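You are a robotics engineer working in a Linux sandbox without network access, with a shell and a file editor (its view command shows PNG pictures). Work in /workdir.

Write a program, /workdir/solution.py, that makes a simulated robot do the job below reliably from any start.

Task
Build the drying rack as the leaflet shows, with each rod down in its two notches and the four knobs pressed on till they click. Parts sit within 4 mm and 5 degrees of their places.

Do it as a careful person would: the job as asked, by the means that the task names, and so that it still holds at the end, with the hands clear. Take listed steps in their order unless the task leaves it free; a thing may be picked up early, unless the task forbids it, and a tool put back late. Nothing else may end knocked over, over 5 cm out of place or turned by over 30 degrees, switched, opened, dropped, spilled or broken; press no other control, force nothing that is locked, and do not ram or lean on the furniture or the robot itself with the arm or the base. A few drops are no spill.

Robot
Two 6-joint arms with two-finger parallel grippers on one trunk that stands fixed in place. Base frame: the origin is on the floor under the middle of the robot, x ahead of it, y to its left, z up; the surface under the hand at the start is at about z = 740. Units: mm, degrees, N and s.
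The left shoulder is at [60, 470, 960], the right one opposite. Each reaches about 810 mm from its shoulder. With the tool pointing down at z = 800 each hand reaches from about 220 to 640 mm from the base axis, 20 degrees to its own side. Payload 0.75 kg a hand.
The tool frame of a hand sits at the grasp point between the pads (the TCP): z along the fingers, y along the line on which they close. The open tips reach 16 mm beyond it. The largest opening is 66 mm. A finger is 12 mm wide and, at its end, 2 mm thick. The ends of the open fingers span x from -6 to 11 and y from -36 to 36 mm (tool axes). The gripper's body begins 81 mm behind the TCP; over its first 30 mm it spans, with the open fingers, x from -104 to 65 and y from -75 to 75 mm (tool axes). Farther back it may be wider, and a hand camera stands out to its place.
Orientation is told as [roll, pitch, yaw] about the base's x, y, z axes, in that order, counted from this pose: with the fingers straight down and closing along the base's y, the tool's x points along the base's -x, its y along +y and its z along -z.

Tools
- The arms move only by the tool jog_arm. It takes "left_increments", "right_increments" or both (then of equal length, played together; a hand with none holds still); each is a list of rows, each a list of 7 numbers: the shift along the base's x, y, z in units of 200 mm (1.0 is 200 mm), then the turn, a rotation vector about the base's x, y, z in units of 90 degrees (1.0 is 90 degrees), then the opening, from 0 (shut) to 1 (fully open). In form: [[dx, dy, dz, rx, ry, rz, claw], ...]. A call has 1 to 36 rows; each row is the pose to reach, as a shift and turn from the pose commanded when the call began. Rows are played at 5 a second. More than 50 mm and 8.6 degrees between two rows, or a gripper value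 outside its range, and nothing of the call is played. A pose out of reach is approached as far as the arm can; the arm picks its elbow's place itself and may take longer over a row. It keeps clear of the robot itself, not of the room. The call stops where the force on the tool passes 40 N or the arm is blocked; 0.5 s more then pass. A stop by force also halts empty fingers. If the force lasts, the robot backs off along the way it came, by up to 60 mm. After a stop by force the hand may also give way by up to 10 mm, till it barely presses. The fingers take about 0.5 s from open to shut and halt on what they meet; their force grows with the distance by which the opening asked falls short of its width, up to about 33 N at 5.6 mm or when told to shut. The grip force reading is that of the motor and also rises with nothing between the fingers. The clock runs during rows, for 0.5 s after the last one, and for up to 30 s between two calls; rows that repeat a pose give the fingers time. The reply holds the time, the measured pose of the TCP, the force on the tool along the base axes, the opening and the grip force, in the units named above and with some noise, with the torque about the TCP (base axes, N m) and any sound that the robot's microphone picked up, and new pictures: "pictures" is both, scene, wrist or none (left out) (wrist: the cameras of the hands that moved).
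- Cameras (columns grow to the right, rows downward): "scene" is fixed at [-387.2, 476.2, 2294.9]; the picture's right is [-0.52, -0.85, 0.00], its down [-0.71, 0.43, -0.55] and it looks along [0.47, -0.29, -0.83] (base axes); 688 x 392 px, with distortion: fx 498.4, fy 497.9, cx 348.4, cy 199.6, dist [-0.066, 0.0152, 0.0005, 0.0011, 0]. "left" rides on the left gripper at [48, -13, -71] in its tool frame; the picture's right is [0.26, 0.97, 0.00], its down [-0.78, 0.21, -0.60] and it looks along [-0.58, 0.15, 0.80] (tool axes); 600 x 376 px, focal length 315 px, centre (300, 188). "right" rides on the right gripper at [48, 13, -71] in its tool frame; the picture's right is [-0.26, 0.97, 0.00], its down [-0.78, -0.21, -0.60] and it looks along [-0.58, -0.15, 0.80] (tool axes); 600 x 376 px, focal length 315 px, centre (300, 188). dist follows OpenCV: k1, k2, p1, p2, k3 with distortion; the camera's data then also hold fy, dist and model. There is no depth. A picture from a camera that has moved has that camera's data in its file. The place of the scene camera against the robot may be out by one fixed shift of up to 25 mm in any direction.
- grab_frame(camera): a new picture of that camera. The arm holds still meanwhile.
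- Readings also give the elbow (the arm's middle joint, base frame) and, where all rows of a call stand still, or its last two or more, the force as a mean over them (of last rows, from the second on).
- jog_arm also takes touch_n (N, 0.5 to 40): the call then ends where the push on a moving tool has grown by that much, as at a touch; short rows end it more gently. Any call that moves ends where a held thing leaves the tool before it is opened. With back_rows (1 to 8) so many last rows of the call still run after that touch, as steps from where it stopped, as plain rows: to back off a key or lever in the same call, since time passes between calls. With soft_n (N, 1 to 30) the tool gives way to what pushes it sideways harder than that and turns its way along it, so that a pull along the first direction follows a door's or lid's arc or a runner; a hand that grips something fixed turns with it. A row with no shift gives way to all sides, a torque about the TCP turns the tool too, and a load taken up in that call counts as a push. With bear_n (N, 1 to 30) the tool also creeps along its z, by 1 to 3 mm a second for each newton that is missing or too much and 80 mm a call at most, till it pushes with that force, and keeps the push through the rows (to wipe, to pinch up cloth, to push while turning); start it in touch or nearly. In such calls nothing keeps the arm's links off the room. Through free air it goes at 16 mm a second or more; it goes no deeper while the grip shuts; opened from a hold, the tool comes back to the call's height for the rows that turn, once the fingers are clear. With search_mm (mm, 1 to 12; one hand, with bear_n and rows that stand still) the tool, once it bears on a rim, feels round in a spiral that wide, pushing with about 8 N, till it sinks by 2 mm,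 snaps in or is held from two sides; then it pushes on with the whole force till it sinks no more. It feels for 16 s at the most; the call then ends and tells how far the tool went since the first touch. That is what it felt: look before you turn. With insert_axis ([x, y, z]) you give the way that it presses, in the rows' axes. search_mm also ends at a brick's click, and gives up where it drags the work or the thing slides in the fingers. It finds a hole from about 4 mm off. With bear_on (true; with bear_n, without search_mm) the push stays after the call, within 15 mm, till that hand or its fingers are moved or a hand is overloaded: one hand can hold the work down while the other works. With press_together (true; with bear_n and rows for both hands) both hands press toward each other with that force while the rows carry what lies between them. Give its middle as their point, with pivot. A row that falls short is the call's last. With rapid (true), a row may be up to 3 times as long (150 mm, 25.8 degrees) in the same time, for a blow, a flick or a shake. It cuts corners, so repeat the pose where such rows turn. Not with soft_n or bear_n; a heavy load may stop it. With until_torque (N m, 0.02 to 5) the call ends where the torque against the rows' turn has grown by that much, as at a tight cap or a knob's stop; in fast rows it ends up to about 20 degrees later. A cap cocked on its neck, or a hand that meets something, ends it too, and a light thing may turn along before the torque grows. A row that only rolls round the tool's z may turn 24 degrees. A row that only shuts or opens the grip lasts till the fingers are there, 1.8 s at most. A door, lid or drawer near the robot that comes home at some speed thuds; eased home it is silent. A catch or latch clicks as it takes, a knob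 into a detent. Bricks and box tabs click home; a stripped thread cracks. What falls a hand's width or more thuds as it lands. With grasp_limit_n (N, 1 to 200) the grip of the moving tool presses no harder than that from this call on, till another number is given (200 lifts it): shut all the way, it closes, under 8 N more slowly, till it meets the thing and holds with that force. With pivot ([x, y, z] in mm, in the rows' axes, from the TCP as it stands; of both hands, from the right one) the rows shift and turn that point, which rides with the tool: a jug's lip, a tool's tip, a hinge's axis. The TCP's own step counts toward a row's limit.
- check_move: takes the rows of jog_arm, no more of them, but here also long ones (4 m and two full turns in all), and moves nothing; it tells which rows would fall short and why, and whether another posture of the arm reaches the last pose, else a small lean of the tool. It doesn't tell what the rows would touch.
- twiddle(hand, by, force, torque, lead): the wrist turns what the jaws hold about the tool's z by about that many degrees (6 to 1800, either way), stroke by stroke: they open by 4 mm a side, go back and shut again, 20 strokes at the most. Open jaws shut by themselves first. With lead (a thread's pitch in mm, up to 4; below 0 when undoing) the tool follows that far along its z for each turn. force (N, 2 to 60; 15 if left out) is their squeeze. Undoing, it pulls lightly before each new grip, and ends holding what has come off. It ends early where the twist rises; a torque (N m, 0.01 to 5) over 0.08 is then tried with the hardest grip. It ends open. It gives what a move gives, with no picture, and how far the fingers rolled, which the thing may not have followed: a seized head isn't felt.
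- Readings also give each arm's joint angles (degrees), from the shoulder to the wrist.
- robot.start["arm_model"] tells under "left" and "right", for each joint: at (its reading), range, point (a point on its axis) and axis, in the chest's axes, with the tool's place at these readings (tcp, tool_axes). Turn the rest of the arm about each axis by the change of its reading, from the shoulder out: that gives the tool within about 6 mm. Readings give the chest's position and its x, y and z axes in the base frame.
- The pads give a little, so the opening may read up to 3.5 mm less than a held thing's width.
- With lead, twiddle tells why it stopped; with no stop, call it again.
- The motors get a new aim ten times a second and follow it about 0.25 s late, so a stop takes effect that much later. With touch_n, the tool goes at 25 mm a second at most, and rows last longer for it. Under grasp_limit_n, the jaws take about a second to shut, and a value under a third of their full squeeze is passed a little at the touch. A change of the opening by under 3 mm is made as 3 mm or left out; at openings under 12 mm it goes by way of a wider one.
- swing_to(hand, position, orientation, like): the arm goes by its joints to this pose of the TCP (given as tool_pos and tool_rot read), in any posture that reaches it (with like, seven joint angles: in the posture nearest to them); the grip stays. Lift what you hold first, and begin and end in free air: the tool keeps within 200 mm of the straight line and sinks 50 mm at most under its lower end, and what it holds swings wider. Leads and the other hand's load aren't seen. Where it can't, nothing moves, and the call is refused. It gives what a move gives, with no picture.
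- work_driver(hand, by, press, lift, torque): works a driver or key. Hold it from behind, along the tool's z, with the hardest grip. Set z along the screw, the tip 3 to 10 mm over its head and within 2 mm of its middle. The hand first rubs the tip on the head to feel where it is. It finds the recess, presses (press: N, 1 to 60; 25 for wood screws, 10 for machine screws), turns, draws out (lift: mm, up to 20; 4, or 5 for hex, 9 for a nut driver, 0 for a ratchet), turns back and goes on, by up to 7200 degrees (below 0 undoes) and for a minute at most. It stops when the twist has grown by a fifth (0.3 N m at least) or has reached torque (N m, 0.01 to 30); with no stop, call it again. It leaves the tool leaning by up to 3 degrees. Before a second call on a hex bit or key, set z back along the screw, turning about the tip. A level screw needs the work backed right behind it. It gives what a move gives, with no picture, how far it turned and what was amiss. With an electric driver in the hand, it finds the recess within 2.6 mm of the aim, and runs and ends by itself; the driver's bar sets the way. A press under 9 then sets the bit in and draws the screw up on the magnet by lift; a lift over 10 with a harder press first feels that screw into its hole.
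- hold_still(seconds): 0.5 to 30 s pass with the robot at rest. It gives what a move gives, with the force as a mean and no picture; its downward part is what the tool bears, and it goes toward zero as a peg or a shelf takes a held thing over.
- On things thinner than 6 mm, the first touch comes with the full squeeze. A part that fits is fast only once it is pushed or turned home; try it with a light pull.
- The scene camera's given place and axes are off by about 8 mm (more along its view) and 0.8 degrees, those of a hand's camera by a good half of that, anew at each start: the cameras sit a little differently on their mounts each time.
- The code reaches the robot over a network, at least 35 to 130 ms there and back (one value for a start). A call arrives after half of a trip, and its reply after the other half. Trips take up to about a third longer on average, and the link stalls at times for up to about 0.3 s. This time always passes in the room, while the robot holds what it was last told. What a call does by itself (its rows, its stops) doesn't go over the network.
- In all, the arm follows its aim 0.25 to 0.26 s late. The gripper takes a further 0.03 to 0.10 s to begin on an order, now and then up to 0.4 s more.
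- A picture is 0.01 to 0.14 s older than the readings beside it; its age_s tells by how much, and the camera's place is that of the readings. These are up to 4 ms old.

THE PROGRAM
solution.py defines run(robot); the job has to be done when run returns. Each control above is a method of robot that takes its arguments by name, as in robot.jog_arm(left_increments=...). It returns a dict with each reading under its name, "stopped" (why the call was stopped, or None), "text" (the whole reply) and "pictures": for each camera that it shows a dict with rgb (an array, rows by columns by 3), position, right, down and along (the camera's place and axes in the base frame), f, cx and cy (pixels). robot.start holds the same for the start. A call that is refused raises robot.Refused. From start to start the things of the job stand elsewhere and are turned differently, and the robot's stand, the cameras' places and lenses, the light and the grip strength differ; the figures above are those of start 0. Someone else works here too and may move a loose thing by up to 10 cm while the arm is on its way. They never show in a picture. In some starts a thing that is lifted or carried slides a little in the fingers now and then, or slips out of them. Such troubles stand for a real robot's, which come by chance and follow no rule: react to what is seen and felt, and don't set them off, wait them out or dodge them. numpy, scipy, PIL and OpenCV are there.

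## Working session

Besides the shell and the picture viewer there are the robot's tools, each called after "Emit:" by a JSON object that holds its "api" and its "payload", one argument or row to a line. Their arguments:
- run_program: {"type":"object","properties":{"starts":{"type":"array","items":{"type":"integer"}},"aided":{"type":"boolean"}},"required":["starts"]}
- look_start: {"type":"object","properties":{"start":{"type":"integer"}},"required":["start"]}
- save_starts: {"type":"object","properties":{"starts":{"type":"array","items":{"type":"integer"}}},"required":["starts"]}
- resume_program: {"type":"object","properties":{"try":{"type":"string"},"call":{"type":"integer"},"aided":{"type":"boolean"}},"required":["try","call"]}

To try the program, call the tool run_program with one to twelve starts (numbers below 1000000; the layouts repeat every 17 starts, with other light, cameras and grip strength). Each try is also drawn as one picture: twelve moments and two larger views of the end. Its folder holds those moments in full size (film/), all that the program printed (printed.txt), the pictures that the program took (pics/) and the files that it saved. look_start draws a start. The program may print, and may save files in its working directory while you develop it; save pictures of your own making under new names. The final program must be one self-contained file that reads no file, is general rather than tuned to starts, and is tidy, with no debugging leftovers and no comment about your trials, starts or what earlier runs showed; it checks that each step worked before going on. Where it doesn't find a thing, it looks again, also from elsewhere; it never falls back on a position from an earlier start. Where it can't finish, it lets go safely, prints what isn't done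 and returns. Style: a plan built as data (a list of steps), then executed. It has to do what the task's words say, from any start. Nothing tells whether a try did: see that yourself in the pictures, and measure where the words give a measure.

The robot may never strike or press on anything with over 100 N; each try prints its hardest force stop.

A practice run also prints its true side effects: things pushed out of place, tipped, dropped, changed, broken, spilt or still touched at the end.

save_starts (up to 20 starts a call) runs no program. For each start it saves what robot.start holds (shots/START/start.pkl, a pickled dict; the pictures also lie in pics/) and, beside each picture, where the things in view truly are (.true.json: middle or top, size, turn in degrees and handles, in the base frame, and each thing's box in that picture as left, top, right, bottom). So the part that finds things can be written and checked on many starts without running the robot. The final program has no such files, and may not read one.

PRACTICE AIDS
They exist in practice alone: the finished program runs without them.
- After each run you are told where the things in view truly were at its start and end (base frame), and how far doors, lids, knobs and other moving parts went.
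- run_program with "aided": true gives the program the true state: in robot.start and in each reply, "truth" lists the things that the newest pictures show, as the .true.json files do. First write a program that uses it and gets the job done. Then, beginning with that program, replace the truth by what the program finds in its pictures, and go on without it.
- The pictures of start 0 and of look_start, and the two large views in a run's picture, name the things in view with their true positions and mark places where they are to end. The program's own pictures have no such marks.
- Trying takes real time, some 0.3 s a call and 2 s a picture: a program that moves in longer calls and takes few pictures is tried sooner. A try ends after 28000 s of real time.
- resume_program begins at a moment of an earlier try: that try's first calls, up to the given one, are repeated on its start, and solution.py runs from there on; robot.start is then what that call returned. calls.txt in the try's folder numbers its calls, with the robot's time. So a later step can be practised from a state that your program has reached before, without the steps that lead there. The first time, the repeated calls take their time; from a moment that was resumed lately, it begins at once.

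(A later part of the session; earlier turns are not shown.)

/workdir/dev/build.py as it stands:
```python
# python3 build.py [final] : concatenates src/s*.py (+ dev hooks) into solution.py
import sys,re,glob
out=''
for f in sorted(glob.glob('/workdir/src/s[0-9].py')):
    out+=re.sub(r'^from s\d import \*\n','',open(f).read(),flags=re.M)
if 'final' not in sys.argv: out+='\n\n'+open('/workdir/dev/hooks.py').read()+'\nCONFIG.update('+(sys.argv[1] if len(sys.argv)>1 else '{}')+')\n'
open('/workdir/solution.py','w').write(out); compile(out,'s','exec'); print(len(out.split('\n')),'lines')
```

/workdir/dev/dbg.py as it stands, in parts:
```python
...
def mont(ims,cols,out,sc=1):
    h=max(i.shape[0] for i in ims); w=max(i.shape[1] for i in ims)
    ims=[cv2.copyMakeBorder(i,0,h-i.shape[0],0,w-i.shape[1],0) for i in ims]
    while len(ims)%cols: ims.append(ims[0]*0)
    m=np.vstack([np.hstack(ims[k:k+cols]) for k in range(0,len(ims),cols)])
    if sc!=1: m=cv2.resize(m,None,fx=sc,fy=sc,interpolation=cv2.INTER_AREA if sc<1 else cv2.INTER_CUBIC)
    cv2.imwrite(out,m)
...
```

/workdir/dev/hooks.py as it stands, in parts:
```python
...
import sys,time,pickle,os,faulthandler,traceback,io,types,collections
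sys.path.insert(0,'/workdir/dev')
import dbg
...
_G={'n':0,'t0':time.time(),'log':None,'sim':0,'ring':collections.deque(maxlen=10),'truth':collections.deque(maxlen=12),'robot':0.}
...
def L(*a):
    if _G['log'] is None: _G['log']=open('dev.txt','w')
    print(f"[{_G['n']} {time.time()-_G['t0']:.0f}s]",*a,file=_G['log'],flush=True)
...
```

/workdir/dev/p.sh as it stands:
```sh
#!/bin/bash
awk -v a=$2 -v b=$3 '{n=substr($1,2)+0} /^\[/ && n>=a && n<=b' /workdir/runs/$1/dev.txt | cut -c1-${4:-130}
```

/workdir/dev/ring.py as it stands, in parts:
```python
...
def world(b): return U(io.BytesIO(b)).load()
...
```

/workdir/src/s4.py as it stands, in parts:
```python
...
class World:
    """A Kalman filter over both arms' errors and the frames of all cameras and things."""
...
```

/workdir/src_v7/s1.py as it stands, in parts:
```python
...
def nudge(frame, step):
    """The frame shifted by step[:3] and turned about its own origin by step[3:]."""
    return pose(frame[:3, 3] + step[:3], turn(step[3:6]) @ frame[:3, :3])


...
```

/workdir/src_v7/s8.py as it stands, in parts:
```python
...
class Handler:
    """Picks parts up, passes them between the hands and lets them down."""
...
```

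Emit:
{"api": "resume_program", "payload": {
  "try": "027_start504",
  "call": 93
}}

```text
start 504: the program ran to its end; ended at 449 s after 147 calls; force stops 0; side effects: none; picture: runs/028_start504/film.png
truly, at the start (base frame, mm): rack base middle [377.0, 18.0, 760.0], turned -90.0 degrees; rack post middle [305.0, 399.0, 756.0], turned -90.0 degrees; rack post middle [305.0, 349.0, 756.0], turned -90.0 degrees; rack post middle [305.0, 299.0, 756.0], turned -90.0 degrees; rack post middle [305.0, 249.0, 756.0], turned -90.0 degrees; notched rail middle [435.0, 325.0, 758.0], turned 0.0 degrees; notched rail middle [483.0, 325.0, 758.0], turned 0.0 degrees; drying rod middle [375.0, -188.0, 754.0], turned -90.0 degrees; drying rod middle [375.0, -232.0, 754.0], turned -90.0 degrees; drying rod middle [375.0, -276.0, 754.0], turned -90.0 degrees; drying rod middle [375.0, -320.0, 754.0], turned -90.0 degrees; drying rod middle [375.0, -364.0, 754.0], turned -90.0 degrees; post knob middle [562.0, 435.0, 751.0], turned -102.0 degrees; post knob middle [530.0, 350.0, 758.0], turned -90.0 degrees; post knob middle [580.0, 373.0, 750.0], turned -64.0 degrees; post knob middle [665.0, 267.0, 750.0], turned 119.0 degrees
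truly, at the end (base frame, mm): rack base middle [377.0, 18.0, 760.0], turned -90.0 degrees; rack post middle [305.0, 397.0, 756.0], turned -90.0 degrees; rack post middle [287.0, -113.0, 853.0], turned -156.0 degrees; rack post middle [467.0, -112.0, 853.0], turned -157.0 degrees; rack post middle [466.0, 148.0, 853.0], turned -127.0 degrees; notched rail middle [435.0, 324.0, 758.0], turned 0.0 degrees; notched rail middle [483.0, 324.0, 758.0], turned 0.0 degrees; drying rod middle [375.0, -188.0, 754.0], turned -90.0 degrees; drying rod middle [375.0, -232.0, 754.0], turned -90.0 degrees; drying rod middle [375.0, -276.0, 754.0], turned -90.0 degrees; drying rod middle [375.0, -320.0, 754.0], turned -90.0 degrees; drying rod middle [375.0, -364.0, 754.0], turned -90.0 degrees; post knob middle [562.0, 435.0, 751.0], turned -102.0 degrees; post knob middle [530.0, 349.0, 758.0], turned -90.0 degrees; post knob middle [580.0, 373.0, 750.0], turned -64.0 degrees; post knob middle [665.0, 267.0, 750.0], turned 119.0 degrees
s not None and PLAN.index(st)>CONFIG['last']: raise SystemError('last step')
                                                                     ^^^^^^^^^^^^^^^^^^^^^^^^^^^^^^
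SystemError: last step

calls 240 real 293 robot 282 sim 448.6
```

```bash
cd /workdir && ls runs/028_start504/state*; tail -n 1 runs/028_start504/calls.txt | cut -c1-100; cat > /tmp/code.txt <<'E'
_fb=World.find_base
World.find_base=lambda s,n,p: (n!='scene' or _G.get('step')==5) and _fb(s,n,p)
_todo={5:(50,30,0,0,0,8),6:(-45,-40,0,0,0,-6)}
_f1=Handler.fetch
def _f2(s,*a):
    p=_f1(s,*a)
    if _G['step'] in _todo:
        s.world.base.frame=nudge(s.world.base.frame,np.array(_todo.pop(_G['step']),float)); L('SHIFTED')
    return p
Handler.fetch=_f2
E
python3 dev/build.py "{'last':6,'resume':'/workdir/runs/028_start504/state240.pkl','code':open('/tmp/code.txt').read()}"
```

```text
runs/028_start504/state150.pkl
runs/028_start504/state203.pkl
runs/028_start504/state240.pkl
runs/028_start504/state93.pkl
240 448.6 s jog_arm
2631 lines
```

Emit:
{"api": "resume_program", "payload": {
  "try": "028_start504",
  "call": 240
}}

```text
start 504: the program ran to its end; ended at 632 s after 101 calls; force stops 0; side effects: none; picture: runs/029_start504/film.png
truly, at the start (base frame, mm): rack base middle [377.0, 18.0, 760.0], turned -90.0 degrees; rack post middle [305.0, 399.0, 756.0], turned -90.0 degrees; rack post middle [305.0, 349.0, 756.0], turned -90.0 degrees; rack post middle [305.0, 299.0, 756.0], turned -90.0 degrees; rack post middle [305.0, 249.0, 756.0], turned -90.0 degrees; notched rail middle [435.0, 325.0, 758.0], turned 0.0 degrees; notched rail middle [483.0, 325.0, 758.0], turned 0.0 degrees; drying rod middle [375.0, -188.0, 754.0], turned -90.0 degrees; drying rod middle [375.0, -232.0, 754.0], turned -90.0 degrees; drying rod middle [375.0, -276.0, 754.0], turned -90.0 degrees; drying rod middle [375.0, -320.0, 754.0], turned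 -90.0 degrees; drying rod middle [375.0, -364.0, 754.0], turned -90.0 degrees; post knob middle [562.0, 435.0, 751.0], turned -102.0 degrees; post knob middle [530.0, 350.0, 758.0], turned -90.0 degrees; post knob middle [580.0, 373.0, 750.0], turned -64.0 degrees; post knob middle [665.0, 267.0, 750.0], turned 119.0 degrees
truly, at the end (base frame, mm): rack base middle [377.0, 18.0, 760.0], turned -90.0 degrees; rack post middle [286.0, 147.0, 853.0], turned -154.0 degrees; rack post middle [287.0, -113.0, 853.0], turned -156.0 degrees; rack post middle [467.0, -112.0, 853.0], turned -157.0 degrees; rack post middle [466.0, 148.0, 853.0], turned -127.0 degrees; notched rail middle [377.0, -113.0, 928.0], turned -90.0 degrees; notched rail middle [483.0, 324.0, 758.0], turned 0.0 degrees; drying rod middle [375.0, -188.0, 754.0], turned -90.0 degrees; drying rod middle [375.0, -232.0, 754.0], turned -90.0 degrees; drying rod middle [375.0, -276.0, 754.0], turned -90.0 degrees; drying rod middle [375.0, -320.0, 754.0], turned -90.0 degrees; drying rod middle [375.0, -364.0, 754.0], turned -90.0 degrees; post knob middle [562.0, 435.0, 751.0], turned -102.0 degrees; post knob middle [530.0, 349.0, 758.0], turned -90.0 degrees; post knob middle [580.0, 373.0, 750.0], turned -64.0 degrees; post knob middle [665.0, 267.0, 750.0], turned 119.0 degrees
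251 Trying again to fit the post at (-1, 1): the base is not where it was
313 Trying again to fit the rail at -1: the base is not where it was
s not None and PLAN.index(st)>CONFIG['last']: raise SystemError('last step')
                                                                     ^^^^^^^^^^^^^^^^^^^^^^^^^^^^^^
SystemError: last step

calls 341 real 228 robot 213 sim 631.6
```

```bash
cd /workdir && dev/p.sh 029_start504 249 262 140 | grep -v "jog\|travel"; echo; dev/p.sh 029_start504 306 325 140 | grep -v "jog"
```

```text
[250 22s]   look left pos2:1.00 rai4:1.00
[250 22s]     held [ 6.7  0.1 11.8] [-55.3   0.1 -14.9] sd vs base [1.1 0.5 0.9 1.  0.6 0.2]
[250 22s] SHIFTED
[251 23s]   look scene bas-2:0.04 lea-1:1.00
[251 23s]  FIND_BASE scene True 0.6s [376.2  14.  740. ]
[251 23s] MISHAP the base is not where it was
[251 23s] STEP 5 fit the post at (-1, 1) base [376.2  14.  740. ] sim 465 robot 17s
[254 31s]   look scene bas-2:0.92 lea-1:1.00
[255 32s]   look left pos2:1.00 rai5:0.99
[255 32s]     held [ 6.7  0.1 11.7] [-55.3   0.1 -14.9] sd vs base [1.6 0.7 0.7 0.9 0.4 0.6]
[256 32s]   look scene bas-2:0.91 lea-1:1.00
[257 33s]   look scene bas-2:0.91 lea-1:1.00
[259 40s]   look left lea-1:0.62 pos1:0.98 pos2:0.94 pos3:0.92
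[259 40s]     held [ 6.9  0.1 12.3] [-55.1   0.  -15.6] sd vs base [0.6 0.9 0.8 0.4 0.2 1.1]
[261 48s]   look right bas-2:0.97 pos2:0.96 rai4:0.95 rai5:0.96
[261 48s]     held [ 6.8  0.  11.9] [-55.2   0.1 -15.2] sd vs base [0.3 0.8 0.5 0.2 0.1 1.1]

[307 147s]   look right bas-2:0.75 pos0:0.97 rai4:0.99
[307 147s]     held [18.9 -0.1 14.9] [55.3 -0.2 15. ] sd vs base [0.4 0.4 0.4 0.3 0.3 0.3]
[308 151s]  travel left True [  0. -28. 112.   0.  78.   0.] err [ 0.   0.1  0.1 -0.1  0.   0.1] 4.5s
[308 151s] SHIFTED
[309 152s]   look scene bas-2:0.10 lea-1:1.00
[311 160s]  travel left True [-52.7  31.9  56.8  -1.3  86.5  87.5] err [-0.2  0.1 -0.3 -0.1  0.3 -0.2] 5.7s
[312 161s]   look left bas-2:0.04 pos1:0.00 pos2:0.00 rai4:0.96 rod10:0.64 rod12:0.81 rod13:0.49
[312 161s]     held [18.9 -0.1 14.8] [55.4 -0.2 14.7] sd vs base [0.3 0.4 0.3 0.2 0.2 0.2]
[313 162s]   look scene bas-2:0.09 lea-1:1.00
[313 162s]  FIND_BASE left True 0.5s [375.5  13.2 740. ]
[313 162s] MISHAP the base is not where it was
[313 162s] STEP 6 fit the rail at -1 base [375.5  13.2 740. ] sim 574 robot 148s
[315 170s]  travel left True [  0. -28. 112.   0.  78.   0.] err [-0.2 -0.1  0.3  0.2 -0.1 -0.1] 4.9s
[316 175s]  travel right True [  0. -28. 112.   0.  78.   0.] err [-0.4  0.1  0.2  0.2 -0.1 -0.2] 4.8s
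[317 176s]   look scene bas-2:0.88 lea-1:1.00
[318 177s]   look right rai4:0.78 rod11:1.00 rod14:1.00
[318 177s]     held [19.  -0.  14.5] [55.5 -0.  14.2] sd vs base [1.1 0.6 0.7 0.3 0.3 0.3]
[319 177s]   look scene bas-2:0.91 lea-1:1.00
[320 178s]   look scene bas-2:0.87 lea-1:1.00
[321 184s]  travel right True [ 32.1  14.4 135.  -47.4 -68.3 -67.9] err [ 0.1 -0.1  0.1  0.2  0.3  0. ] 5.9s
[322 185s]   look right bas-2:0.93 pos2:1.00 rai4:0.80
[322 185s]     held [18.8  0.  15.2] [55.4 -0.  14.8] sd vs base [0.6 0.7 0.5 0.3 0.1 0.3]
[323 189s]  travel left True [-42.8  10.2  94.  -47.6  48.4  56.8] err [-0.2 -0.3  0.1  0.3 -0.1 -0.2] 3.8s
[324 189s]   look left pos3:1.00 rai4:0.99 rod10:0.82
[324 189s]     held [18.9  0.  15.2] [55.4  0.  14.8] sd vs base [0.4 0.5 0.3 0.3 0.1 0.2]
[325 193s]  travel left True [-26.5  31.6  58.6 -53.2  78.4 141.2] err [ 0.1 -0.1  0.1  0.1  0.   0.2] 4.2s
```

```bash
cd /workdir && python3 dev/build.py final && (python3 -m pyflakes solution.py 2>&1 | head); awk 'length>120' solution.py | wc -l; cp solution.py solution_030.py; rm -rf src_v8; cp -r src src_v8
```

```text
2459 lines
python3.13: No module named pyflakes
0
```

Emit:
{"api": "run_program", "payload": {
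  "starts": [500,520,521,530,533,568]
}}

```text
start 500: the program ran to its end; ended at 1485 s after 811 calls; force stops 0; side effects: none; picture: runs/030_start500/film.png
truly, at the start (base frame, mm): rack base middle [370.0, -89.0, 760.0], turned -89.0 degrees; rack post middle [305.0, 299.0, 756.0], turned -90.0 degrees; rack post middle [305.0, 249.0, 756.0], turned -90.0 degrees; rack post middle [305.0, 199.0, 756.0], turned -90.0 degrees; rack post middle [305.0, 149.0, 756.0], turned -90.0 degrees; notched rail middle [435.0, 225.0, 758.0], turned 0.0 degrees; notched rail middle [483.0, 225.0, 758.0], turned 0.0 degrees; drying rod middle [375.0, -288.0, 754.0], turned -90.0 degrees; drying rod middle [375.0, -332.0, 754.0], turned -90.0 degrees; drying rod middle [375.0, -376.0, 754.0], turned -90.0 degrees; drying rod middle [375.0, -420.0, 754.0], turned -90.0 degrees; drying rod middle [375.0, -464.0, 754.0], turned -90.0 degrees; post knob middle [619.0, 327.0, 750.0], turned 65.0 degrees; post knob middle [608.0, 243.0, 750.0], turned 109.0 degrees; post knob middle [566.0, 249.0, 750.0], turned 6.0 degrees; post knob middle [535.0, 315.0, 758.0], turned -154.0 degrees
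truly, at the end (base frame, mm): rack base middle [370.0, -89.0, 760.0], turned -89.0 degrees; rack post middle [463.0, -218.0, 853.0], turned 172.0 degrees; rack post middle [283.0, -221.0, 853.0], turned -127.0 degrees; rack post middle [458.0, 42.0, 853.0], turned -133.0 degrees; rack post middle [278.0, 40.0, 853.0], turned -141.0 degrees; notched rail middle [372.0, -219.0, 928.0], turned 91.0 degrees; notched rail middle [368.0, 41.0, 928.0], turned 91.0 degrees; drying rod middle [307.0, -90.0, 933.0], turned 1.0 degrees; drying rod middle [338.0, -90.0, 933.0], turned 1.0 degrees; drying rod middle [370.0, -89.0, 933.0], turned 1.0 degrees; drying rod middle [402.0, -89.0, 933.0], turned 1.0 degrees; drying rod middle [434.0, -87.0, 933.0], turned 1.0 degrees; post knob middle [458.0, 42.0, 949.0], turned 69.0 degrees; post knob middle [278.0, 40.0, 949.0], turned 63.0 degrees; post knob middle [283.0, -221.0, 949.0], turned 20.0 degrees; post knob middle [463.0, -218.0, 949.0], turned -154.0 degrees
truly, parts that move: brown mailer left inner wall turns from 90 (shut) to 0 (open) degrees: 0 at the start, 0 to 0 on the way, 0 at the end
The rack is built.

start 520: the program ran to its end; ended at 1340 s after 751 calls; force stops 0; side effects: none; picture: runs/030_start520/film.png
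truly, at the start (base frame, mm): rack base middle [343.0, -45.0, 760.0], turned -90.0 degrees; rack post middle [305.0, 349.0, 756.0], turned -90.0 degrees; rack post middle [305.0, 299.0, 756.0], turned -90.0 degrees; rack post middle [305.0, 249.0, 756.0], turned -90.0 degrees; rack post middle [305.0, 199.0, 756.0], turned -90.0 degrees; notched rail middle [435.0, 275.0, 758.0], turned 0.0 degrees; notched rail middle [483.0, 275.0, 758.0], turned 0.0 degrees; drying rod middle [375.0, -238.0, 754.0], turned -90.0 degrees; drying rod middle [375.0, -282.0, 754.0], turned -90.0 degrees; drying rod middle [375.0, -326.0, 754.0], turned -90.0 degrees; drying rod middle [375.0, -370.0, 754.0], turned -90.0 degrees; drying rod middle [375.0, -414.0, 754.0], turned -90.0 degrees; post knob middle [660.0, 264.0, 750.0], turned -134.0 degrees; post knob middle [590.0, 213.0, 750.0], turned 166.0 degrees; post knob middle [640.0, 355.0, 750.0], turned -35.0 degrees; post knob middle [530.0, 200.0, 758.0], turned -90.0 degrees
truly, at the end (base frame, mm): rack base middle [343.0, -45.0, 760.0], turned -90.0 degrees; rack post middle [434.0, 85.0, 853.0], turned -125.0 degrees; rack post middle [432.0, -175.0, 853.0], turned -172.0 degrees; rack post middle [252.0, -174.0, 853.0], turned -111.0 degrees; rack post middle [254.0, 86.0, 853.0], turned -153.0 degrees; notched rail middle [344.0, 85.0, 928.0], turned 89.0 degrees; notched rail middle [342.0, -174.0, 928.0], turned 90.0 degrees; drying rod middle [279.0, -43.0, 933.0], turned 0.0 degrees; drying rod middle [311.0, -44.0, 933.0], turned 0.0 degrees; drying rod middle [343.0, -45.0, 933.0], turned -1.0 degrees; drying rod middle [375.0, -45.0, 933.0], turned -1.0 degrees; drying rod middle [407.0, -45.0, 933.0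], turned -1.0 degrees; post knob middle [254.0, 86.0, 949.0], turned 175.0 degrees; post knob middle [434.0, 84.0, 950.0], turned -66.0 degrees; post knob middle [432.0, -175.0, 949.0], turned -77.0 degrees; rod board middle [375.0, -326.0, 746.0], turned -90.0 degrees
The rack is built.

start 521: the program ran to its end; ended at 1425 s after 758 calls; force stops 0; side effects: none; picture: runs/030_start521/film.png
truly, at the start (base frame, mm): rack base middle [377.0, 18.0, 760.0], turned -90.0 degrees; rack post middle [305.0, 399.0, 756.0], turned -90.0 degrees; rack post middle [305.0, 349.0, 756.0], turned -90.0 degrees; rack post middle [305.0, 299.0, 756.0], turned -90.0 degrees; rack post middle [305.0, 249.0, 756.0], turned -90.0 degrees; notched rail middle [435.0, 325.0, 758.0], turned 0.0 degrees; notched rail middle [483.0, 325.0, 758.0], turned 0.0 degrees; drying rod middle [375.0, -188.0, 754.0], turned -90.0 degrees; drying rod middle [375.0, -232.0, 754.0], turned -90.0 degrees; drying rod middle [375.0, -276.0, 754.0], turned -90.0 degrees; drying rod middle [375.0, -320.0, 754.0], turned -90.0 degrees; drying rod middle [375.0, -364.0, 754.0], turned -90.0 degrees; post knob middle [562.0, 435.0, 751.0], turned -102.0 degrees; post knob middle [530.0, 350.0, 758.0], turned -90.0 degrees; post knob middle [580.0, 373.0, 750.0], turned -64.0 degrees; post knob middle [665.0, 267.0, 750.0], turned 119.0 degrees
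truly, at the end (base frame, mm): rack base middle [377.0, 18.0, 760.0], turned -90.0 degrees; rack post middle [466.0, 148.0, 853.0], turned -125.0 degrees; rack post middle [467.0, -112.0, 853.0], turned -158.0 degrees; rack post middle [287.0, -113.0, 853.0], turned -143.0 degrees; notched rail middle [377.0, -113.0, 928.0], turned -90.0 degrees; notched rail middle [377.0, 148.0, 928.0], turned 90.0 degrees; drying rod middle [313.0, 18.0, 933.0], turned 180.0 degrees; drying rod middle [345.0, 18.0, 933.0], turned 0.0 degrees; drying rod middle [376.0, 17.0, 933.0], turned 0.0 degrees; drying rod middle [408.0, 17.0, 933.0], turned 0.0 degrees; drying rod middle [440.0, 19.0, 933.0], turned 0.0 degrees; post knob middle [287.0, 148.0, 949.0], turned -127.0 degrees; post knob middle [467.0, -112.0, 949.0], turned -59.0 degrees; post knob middle [466.0, 148.0, 949.0], turned -96.0 degrees; post knob middle [287.0, -113.0, 949.0], turned 89.0 degrees; post board middle [375.0, 324.0, 746.0], turned -90.0 degrees
Trying again to fit the knob at (-1, -1): the right arm was stopped: stopped in row 7 (right hand): the held thing left the tool; the commanded pose is now the measured one
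The rack is built.

start 530: the program ran to its end; ended at 1589 s after 881 calls; force stops 0; side effects: none; picture: runs/030_start530/film.png
truly, at the start (base frame, mm): rack base middle [390.0, 12.0, 760.0], turned -88.0 degrees; rack post middle [305.0, 399.0, 756.0], turned -90.0 degrees; rack post middle [305.0, 349.0, 756.0], turned -90.0 degrees; rack post middle [305.0, 299.0, 756.0], turned -90.0 degrees; rack post middle [305.0, 249.0, 756.0], turned -90.0 degrees; notched rail middle [435.0, 325.0, 758.0], turned 0.0 degrees; notched rail middle [483.0, 325.0, 758.0], turned 0.0 degrees; drying rod middle [375.0, -188.0, 754.0], turned -90.0 degrees; drying rod middle [375.0, -232.0, 754.0], turned -90.0 degrees; drying rod middle [375.0, -276.0, 754.0], turned -90.0 degrees; drying rod middle [375.0, -320.0, 754.0], turned -90.0 degrees; drying rod middle [375.0, -364.0, 754.0], turned -90.0 degrees; post knob middle [543.0, 402.0, 758.0], turned -16.0 degrees; post knob middle [590.0, 298.0, 750.0], turned -117.0 degrees; post knob middle [566.0, 354.0, 750.0], turned 152.0 degrees; post knob middle [682.0, 317.0, 750.0], turned 39.0 degrees
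truly, at the end (base frame, mm): rack base middle [390.0, 12.0, 760.0], turned -88.0 degrees; rack post middle [294.0, 139.0, 853.0], turned -143.0 degrees; rack post middle [485.0, -114.0, 853.0], turned -157.0 degrees; rack post middle [305.0, -121.0, 853.0], turned -144.0 degrees; rack post middle [474.0, 146.0, 853.0], turned -126.0 degrees; notched rail middle [395.0, -118.0, 928.0], turned 92.0 degrees; notched rail middle [385.0, 143.0, 928.0], turned 92.0 degrees; drying rod middle [327.0, 9.0, 933.0], turned -178.0 degrees; drying rod middle [358.0, 11.0, 933.0], turned 2.0 degrees; drying rod middle [390.0, 13.0, 933.0], turned 2.0 degrees; drying rod middle [421.0, 13.0, 933.0], turned 2.0 degrees; drying rod middle [453.0, 15.0, 933.0], turned 2.0 degrees; post knob middle [305.0, -121.0, 949.0], turned -42.0 degrees; post knob middle [294.0, 139.0, 949.0], turned -163.0 degrees; post knob middle [474.0, 146.0, 949.0], turned 136.0 degrees; post knob middle [485.0, -114.0, 949.0], turned 48.0 degrees
Trying again to fit the rail at -1: the rail is not where it was
Trying again to fit the rail at 1: the left arm was stopped: stopped in row 5 (left hand): the held thing left the tool; the commanded pose is now the measured one
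The rack is built.

start 533: the program ran to its end; ended at 1276 s after 713 calls; force stops 0; side effects: none; picture: runs/030_start533/film.png
truly, at the start (base frame, mm): rack base middle [346.0, -36.0, 760.0], turned -90.0 degrees; rack post middle [305.0, 349.0, 756.0], turned -90.0 degrees; rack post middle [305.0, 299.0, 756.0], turned -90.0 degrees; rack post middle [305.0, 249.0, 756.0], turned -90.0 degrees; rack post middle [305.0, 199.0, 756.0], turned -90.0 degrees; notched rail middle [435.0, 275.0, 758.0], turned 0.0 degrees; notched rail middle [483.0, 275.0, 758.0], turned 0.0 degrees; drying rod middle [375.0, -238.0, 754.0], turned -90.0 degrees; drying rod middle [375.0, -282.0, 754.0], turned -90.0 degrees; drying rod middle [375.0, -326.0, 754.0], turned -90.0 degrees; drying rod middle [375.0, -370.0, 754.0], turned -90.0 degrees; drying rod middle [375.0, -414.0, 754.0], turned -90.0 degrees; post knob middle [536.0, 297.0, 758.0], turned -138.0 degrees; post knob middle [571.0, 210.0, 750.0], turned -177.0 degrees; post knob middle [624.0, 236.0, 750.0], turned -77.0 degrees; post knob middle [712.0, 258.0, 750.0], turned 173.0 degrees
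truly, at the end (base frame, mm): rack base middle [346.0, -36.0, 760.0], turned -90.0 degrees; rack post middle [436.0, 94.0, 853.0], turned -124.0 degrees; rack post middle [437.0, -166.0, 853.0], turned -170.0 degrees; rack post middle [257.0, -167.0, 853.0], turned -112.0 degrees; rack post middle [256.0, 93.0, 853.0], turned -155.0 degrees; notched rail middle [346.0, 93.0, 928.0], turned 90.0 degrees; notched rail middle [347.0, -167.0, 928.0], turned 90.0 degrees; drying rod middle [283.0, -38.0, 933.0], turned 0.0 degrees; drying rod middle [315.0, -37.0, 933.0], turned 0.0 degrees; drying rod middle [379.0, -37.0, 933.0], turned 0.0 degrees; drying rod middle [346.0, -37.0, 933.0], turned 0.0 degrees; drying rod middle [410.0, -37.0, 933.0], turned 0.0 degrees; post knob middle [257.0, -167.0, 949.0], turned 168.0 degrees; post knob middle [436.0, 94.0, 949.0], turned -107.0 degrees; post knob middle [256.0, 93.0, 949.0], turned 158.0 degrees; rod board middle [375.0, -327.0, 746.0], turned -90.0 degrees
The rack is built.

start 568: the program ran to its end; ended at 1499 s after 876 calls; force stops 0; side effects: none; picture: runs/030_start568/film.png
truly, at the start (base frame, mm): rack base middle [370.0, -90.0, 760.0], turned -89.0 degrees; rack post middle [305.0, 299.0, 756.0], turned -90.0 degrees; rack post middle [305.0, 249.0, 756.0], turned -90.0 degrees; rack post middle [305.0, 199.0, 756.0], turned -90.0 degrees; rack post middle [305.0, 149.0, 756.0], turned -90.0 degrees; notched rail middle [435.0, 225.0, 758.0], turned 0.0 degrees; notched rail middle [483.0, 225.0, 758.0], turned 0.0 degrees; drying rod middle [375.0, -288.0, 754.0], turned -90.0 degrees; drying rod middle [375.0, -332.0, 754.0], turned -90.0 degrees; drying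 rod middle [375.0, -376.0, 754.0], turned -90.0 degrees; drying rod middle [375.0, -420.0, 754.0], turned -90.0 degrees; drying rod middle [375.0, -464.0, 754.0], turned -90.0 degrees; post knob middle [619.0, 327.0, 750.0], turned 65.0 degrees; post knob middle [608.0, 242.0, 750.0], turned 109.0 degrees; post knob middle [566.0, 248.0, 750.0], turned 6.0 degrees; post knob middle [535.0, 315.0, 758.0], turned -154.0 degrees
truly, at the end (base frame, mm): rack base middle [370.0, -89.0, 760.0], turned -89.0 degrees; rack post middle [463.0, -218.0, 853.0], turned 162.0 degrees; rack post middle [283.0, -222.0, 853.0], turned -126.0 degrees; rack post middle [277.0, 38.0, 853.0], turned -144.0 degrees; notched rail middle [373.0, -220.0, 928.0], turned 92.0 degrees; notched rail middle [367.0, 41.0, 928.0], turned 91.0 degrees; drying rod middle [307.0, -90.0, 933.0], turned 1.0 degrees; drying rod middle [338.0, -89.0, 933.0], turned 1.0 degrees; drying rod middle [370.0, -89.0, 933.0], turned 1.0 degrees; drying rod middle [402.0, -90.0, 933.0], turned 1.0 degrees; drying rod middle [434.0, -88.0, 933.0], turned 1.0 degrees; post knob middle [457.0, 43.0, 949.0], turned 65.0 degrees; post knob middle [283.0, -222.0, 949.0], turned -38.0 degrees; post knob middle [463.0, -218.0, 949.0], turned -123.0 degrees; rod board middle [375.0, -375.0, 746.0], turned -90.0 degrees; post board middle [375.0, 225.0, 746.0], turned -90.0 degrees
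truly, parts that move: brown mailer left inner wall turns from 90 (shut) to 0 (open) degrees: 0 at the start, 0 to 0 on the way, 0 at the end
The rack is built.
```

```bash
cd /workdir && cmp solution.py solution_030.py && echo same && cat dev/check.py && ls runs/030_start520 runs/030_start520/film && python3 -c "
import cv2; print(cv2.imread('runs/030_start520/film.png').shape)"
```

```text
same
# lines: start | base x y yaw | posts xy*4 | rails xy*2 | rods xy*5 | knobs xy*4   (heights were read off the lists)
import sys,numpy as np
G=[[(x,y) for x in(-90,90) for y in(-130,130)],[(0,-130),(0,130)],[(x,0) for x in(-64,-32,0,32,64)]]; G.append(G[0])
for l in sys.stdin:
    if not l.strip(): continue
    s,b,*g=[np.array(p.split(),float) for p in l.split('|')]; g=[p.reshape(-1,2) for p in g]
    def errs(yaw):
        a=np.radians(yaw+90); R=np.array([[np.cos(a),-np.sin(a)],[np.sin(a),np.cos(a)]]); out=[]
        for p,q in zip(g,G):
            d=np.linalg.norm(((p-b[:2])@R)[:,None]-np.array(q),axis=2); assert len(set(d.argmin(1)))==len(q); out.append(d.min(1))
        return out
    yaw=min(b[2]+np.linspace(-.5,.5,21),key=lambda y:(errs(y)[0]**2).sum())
    print(int(s[0]),*[f'{n} {e.max():.1f}' for n,e in zip(('posts','rails','rods','knobs'),errs(yaw))])
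runs/030_start520:
calls.txt
film
film.png
pics
printed.txt
solution.py

runs/030_start520/film:
00_0s.png
01_76s.png
02_156s.png
03_295s.png
04_426s.png
05_621s.png
06_717s.png
07_882s.png
08_992s.png
09_1142s.png
10_1234s.png
11_1340s.png
(1000, 1280, 3)
```

```bash
cd /workdir && python3 -c "
import sys; sys.path.insert(0,'dev')
import dbg,cv2
ims=[]
for n in (520,521,533,568):
    im=cv2.imread(f'runs/030_start{n}/film.png')[-420:].copy(); cv2.putText(im,str(n),(4,60),0,1,(0,255,255),2); ims.append(im)
dbg.mont(ims,1,'pics/ov.png',1)" && echo ok
```

```text
ok
```

View /workdir/pics/ov.png

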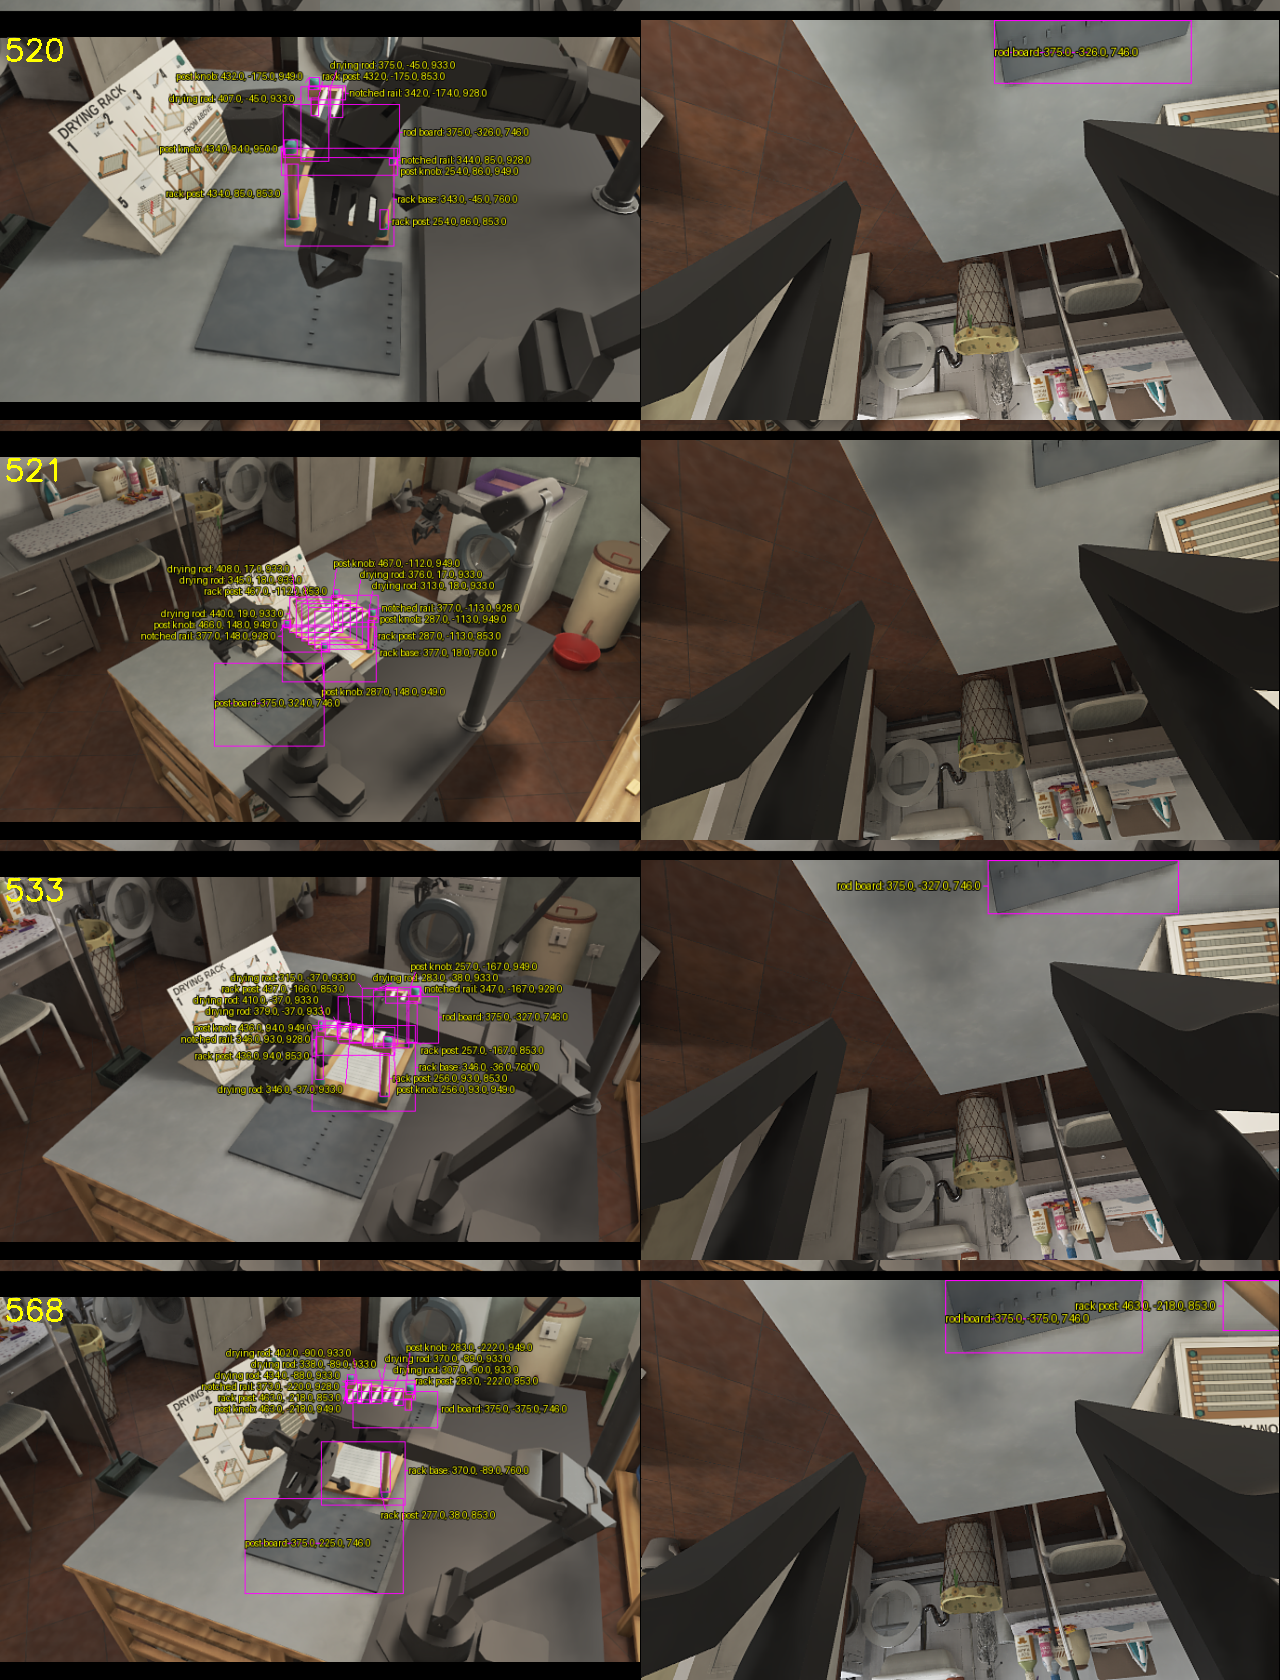

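```bash
cd /workdir && cat > dev/ends.py <<'E'
# last inspection pictures of each hand: ends.py run start...
import sys,glob; sys.path.insert(0,'/workdir/dev')
import dbg,cv2
ims=[]
for n in sys.argv[2:]:
    for h in ('left','right'):
        fs=sorted(glob.glob(f'/workdir/runs/{sys.argv[1]}_start{n}/pics/*_{h}.png'),key=lambda f:int(f.split('/')[-1].split('_')[0]))
        for f in fs[-3:-1]:
            im=cv2.imread(f); cv2.putText(im,f'{n} {f.split("/")[-1][:-4]}',(4,24),0,.8,(0,255,255),2); ims.append(im)
dbg.mont(ims,4,'/workdir/pics/ov.png',0.7)
E
python3 dev/ends.py 030 520 521 533 568 && echo ok
```

```text
ok
```

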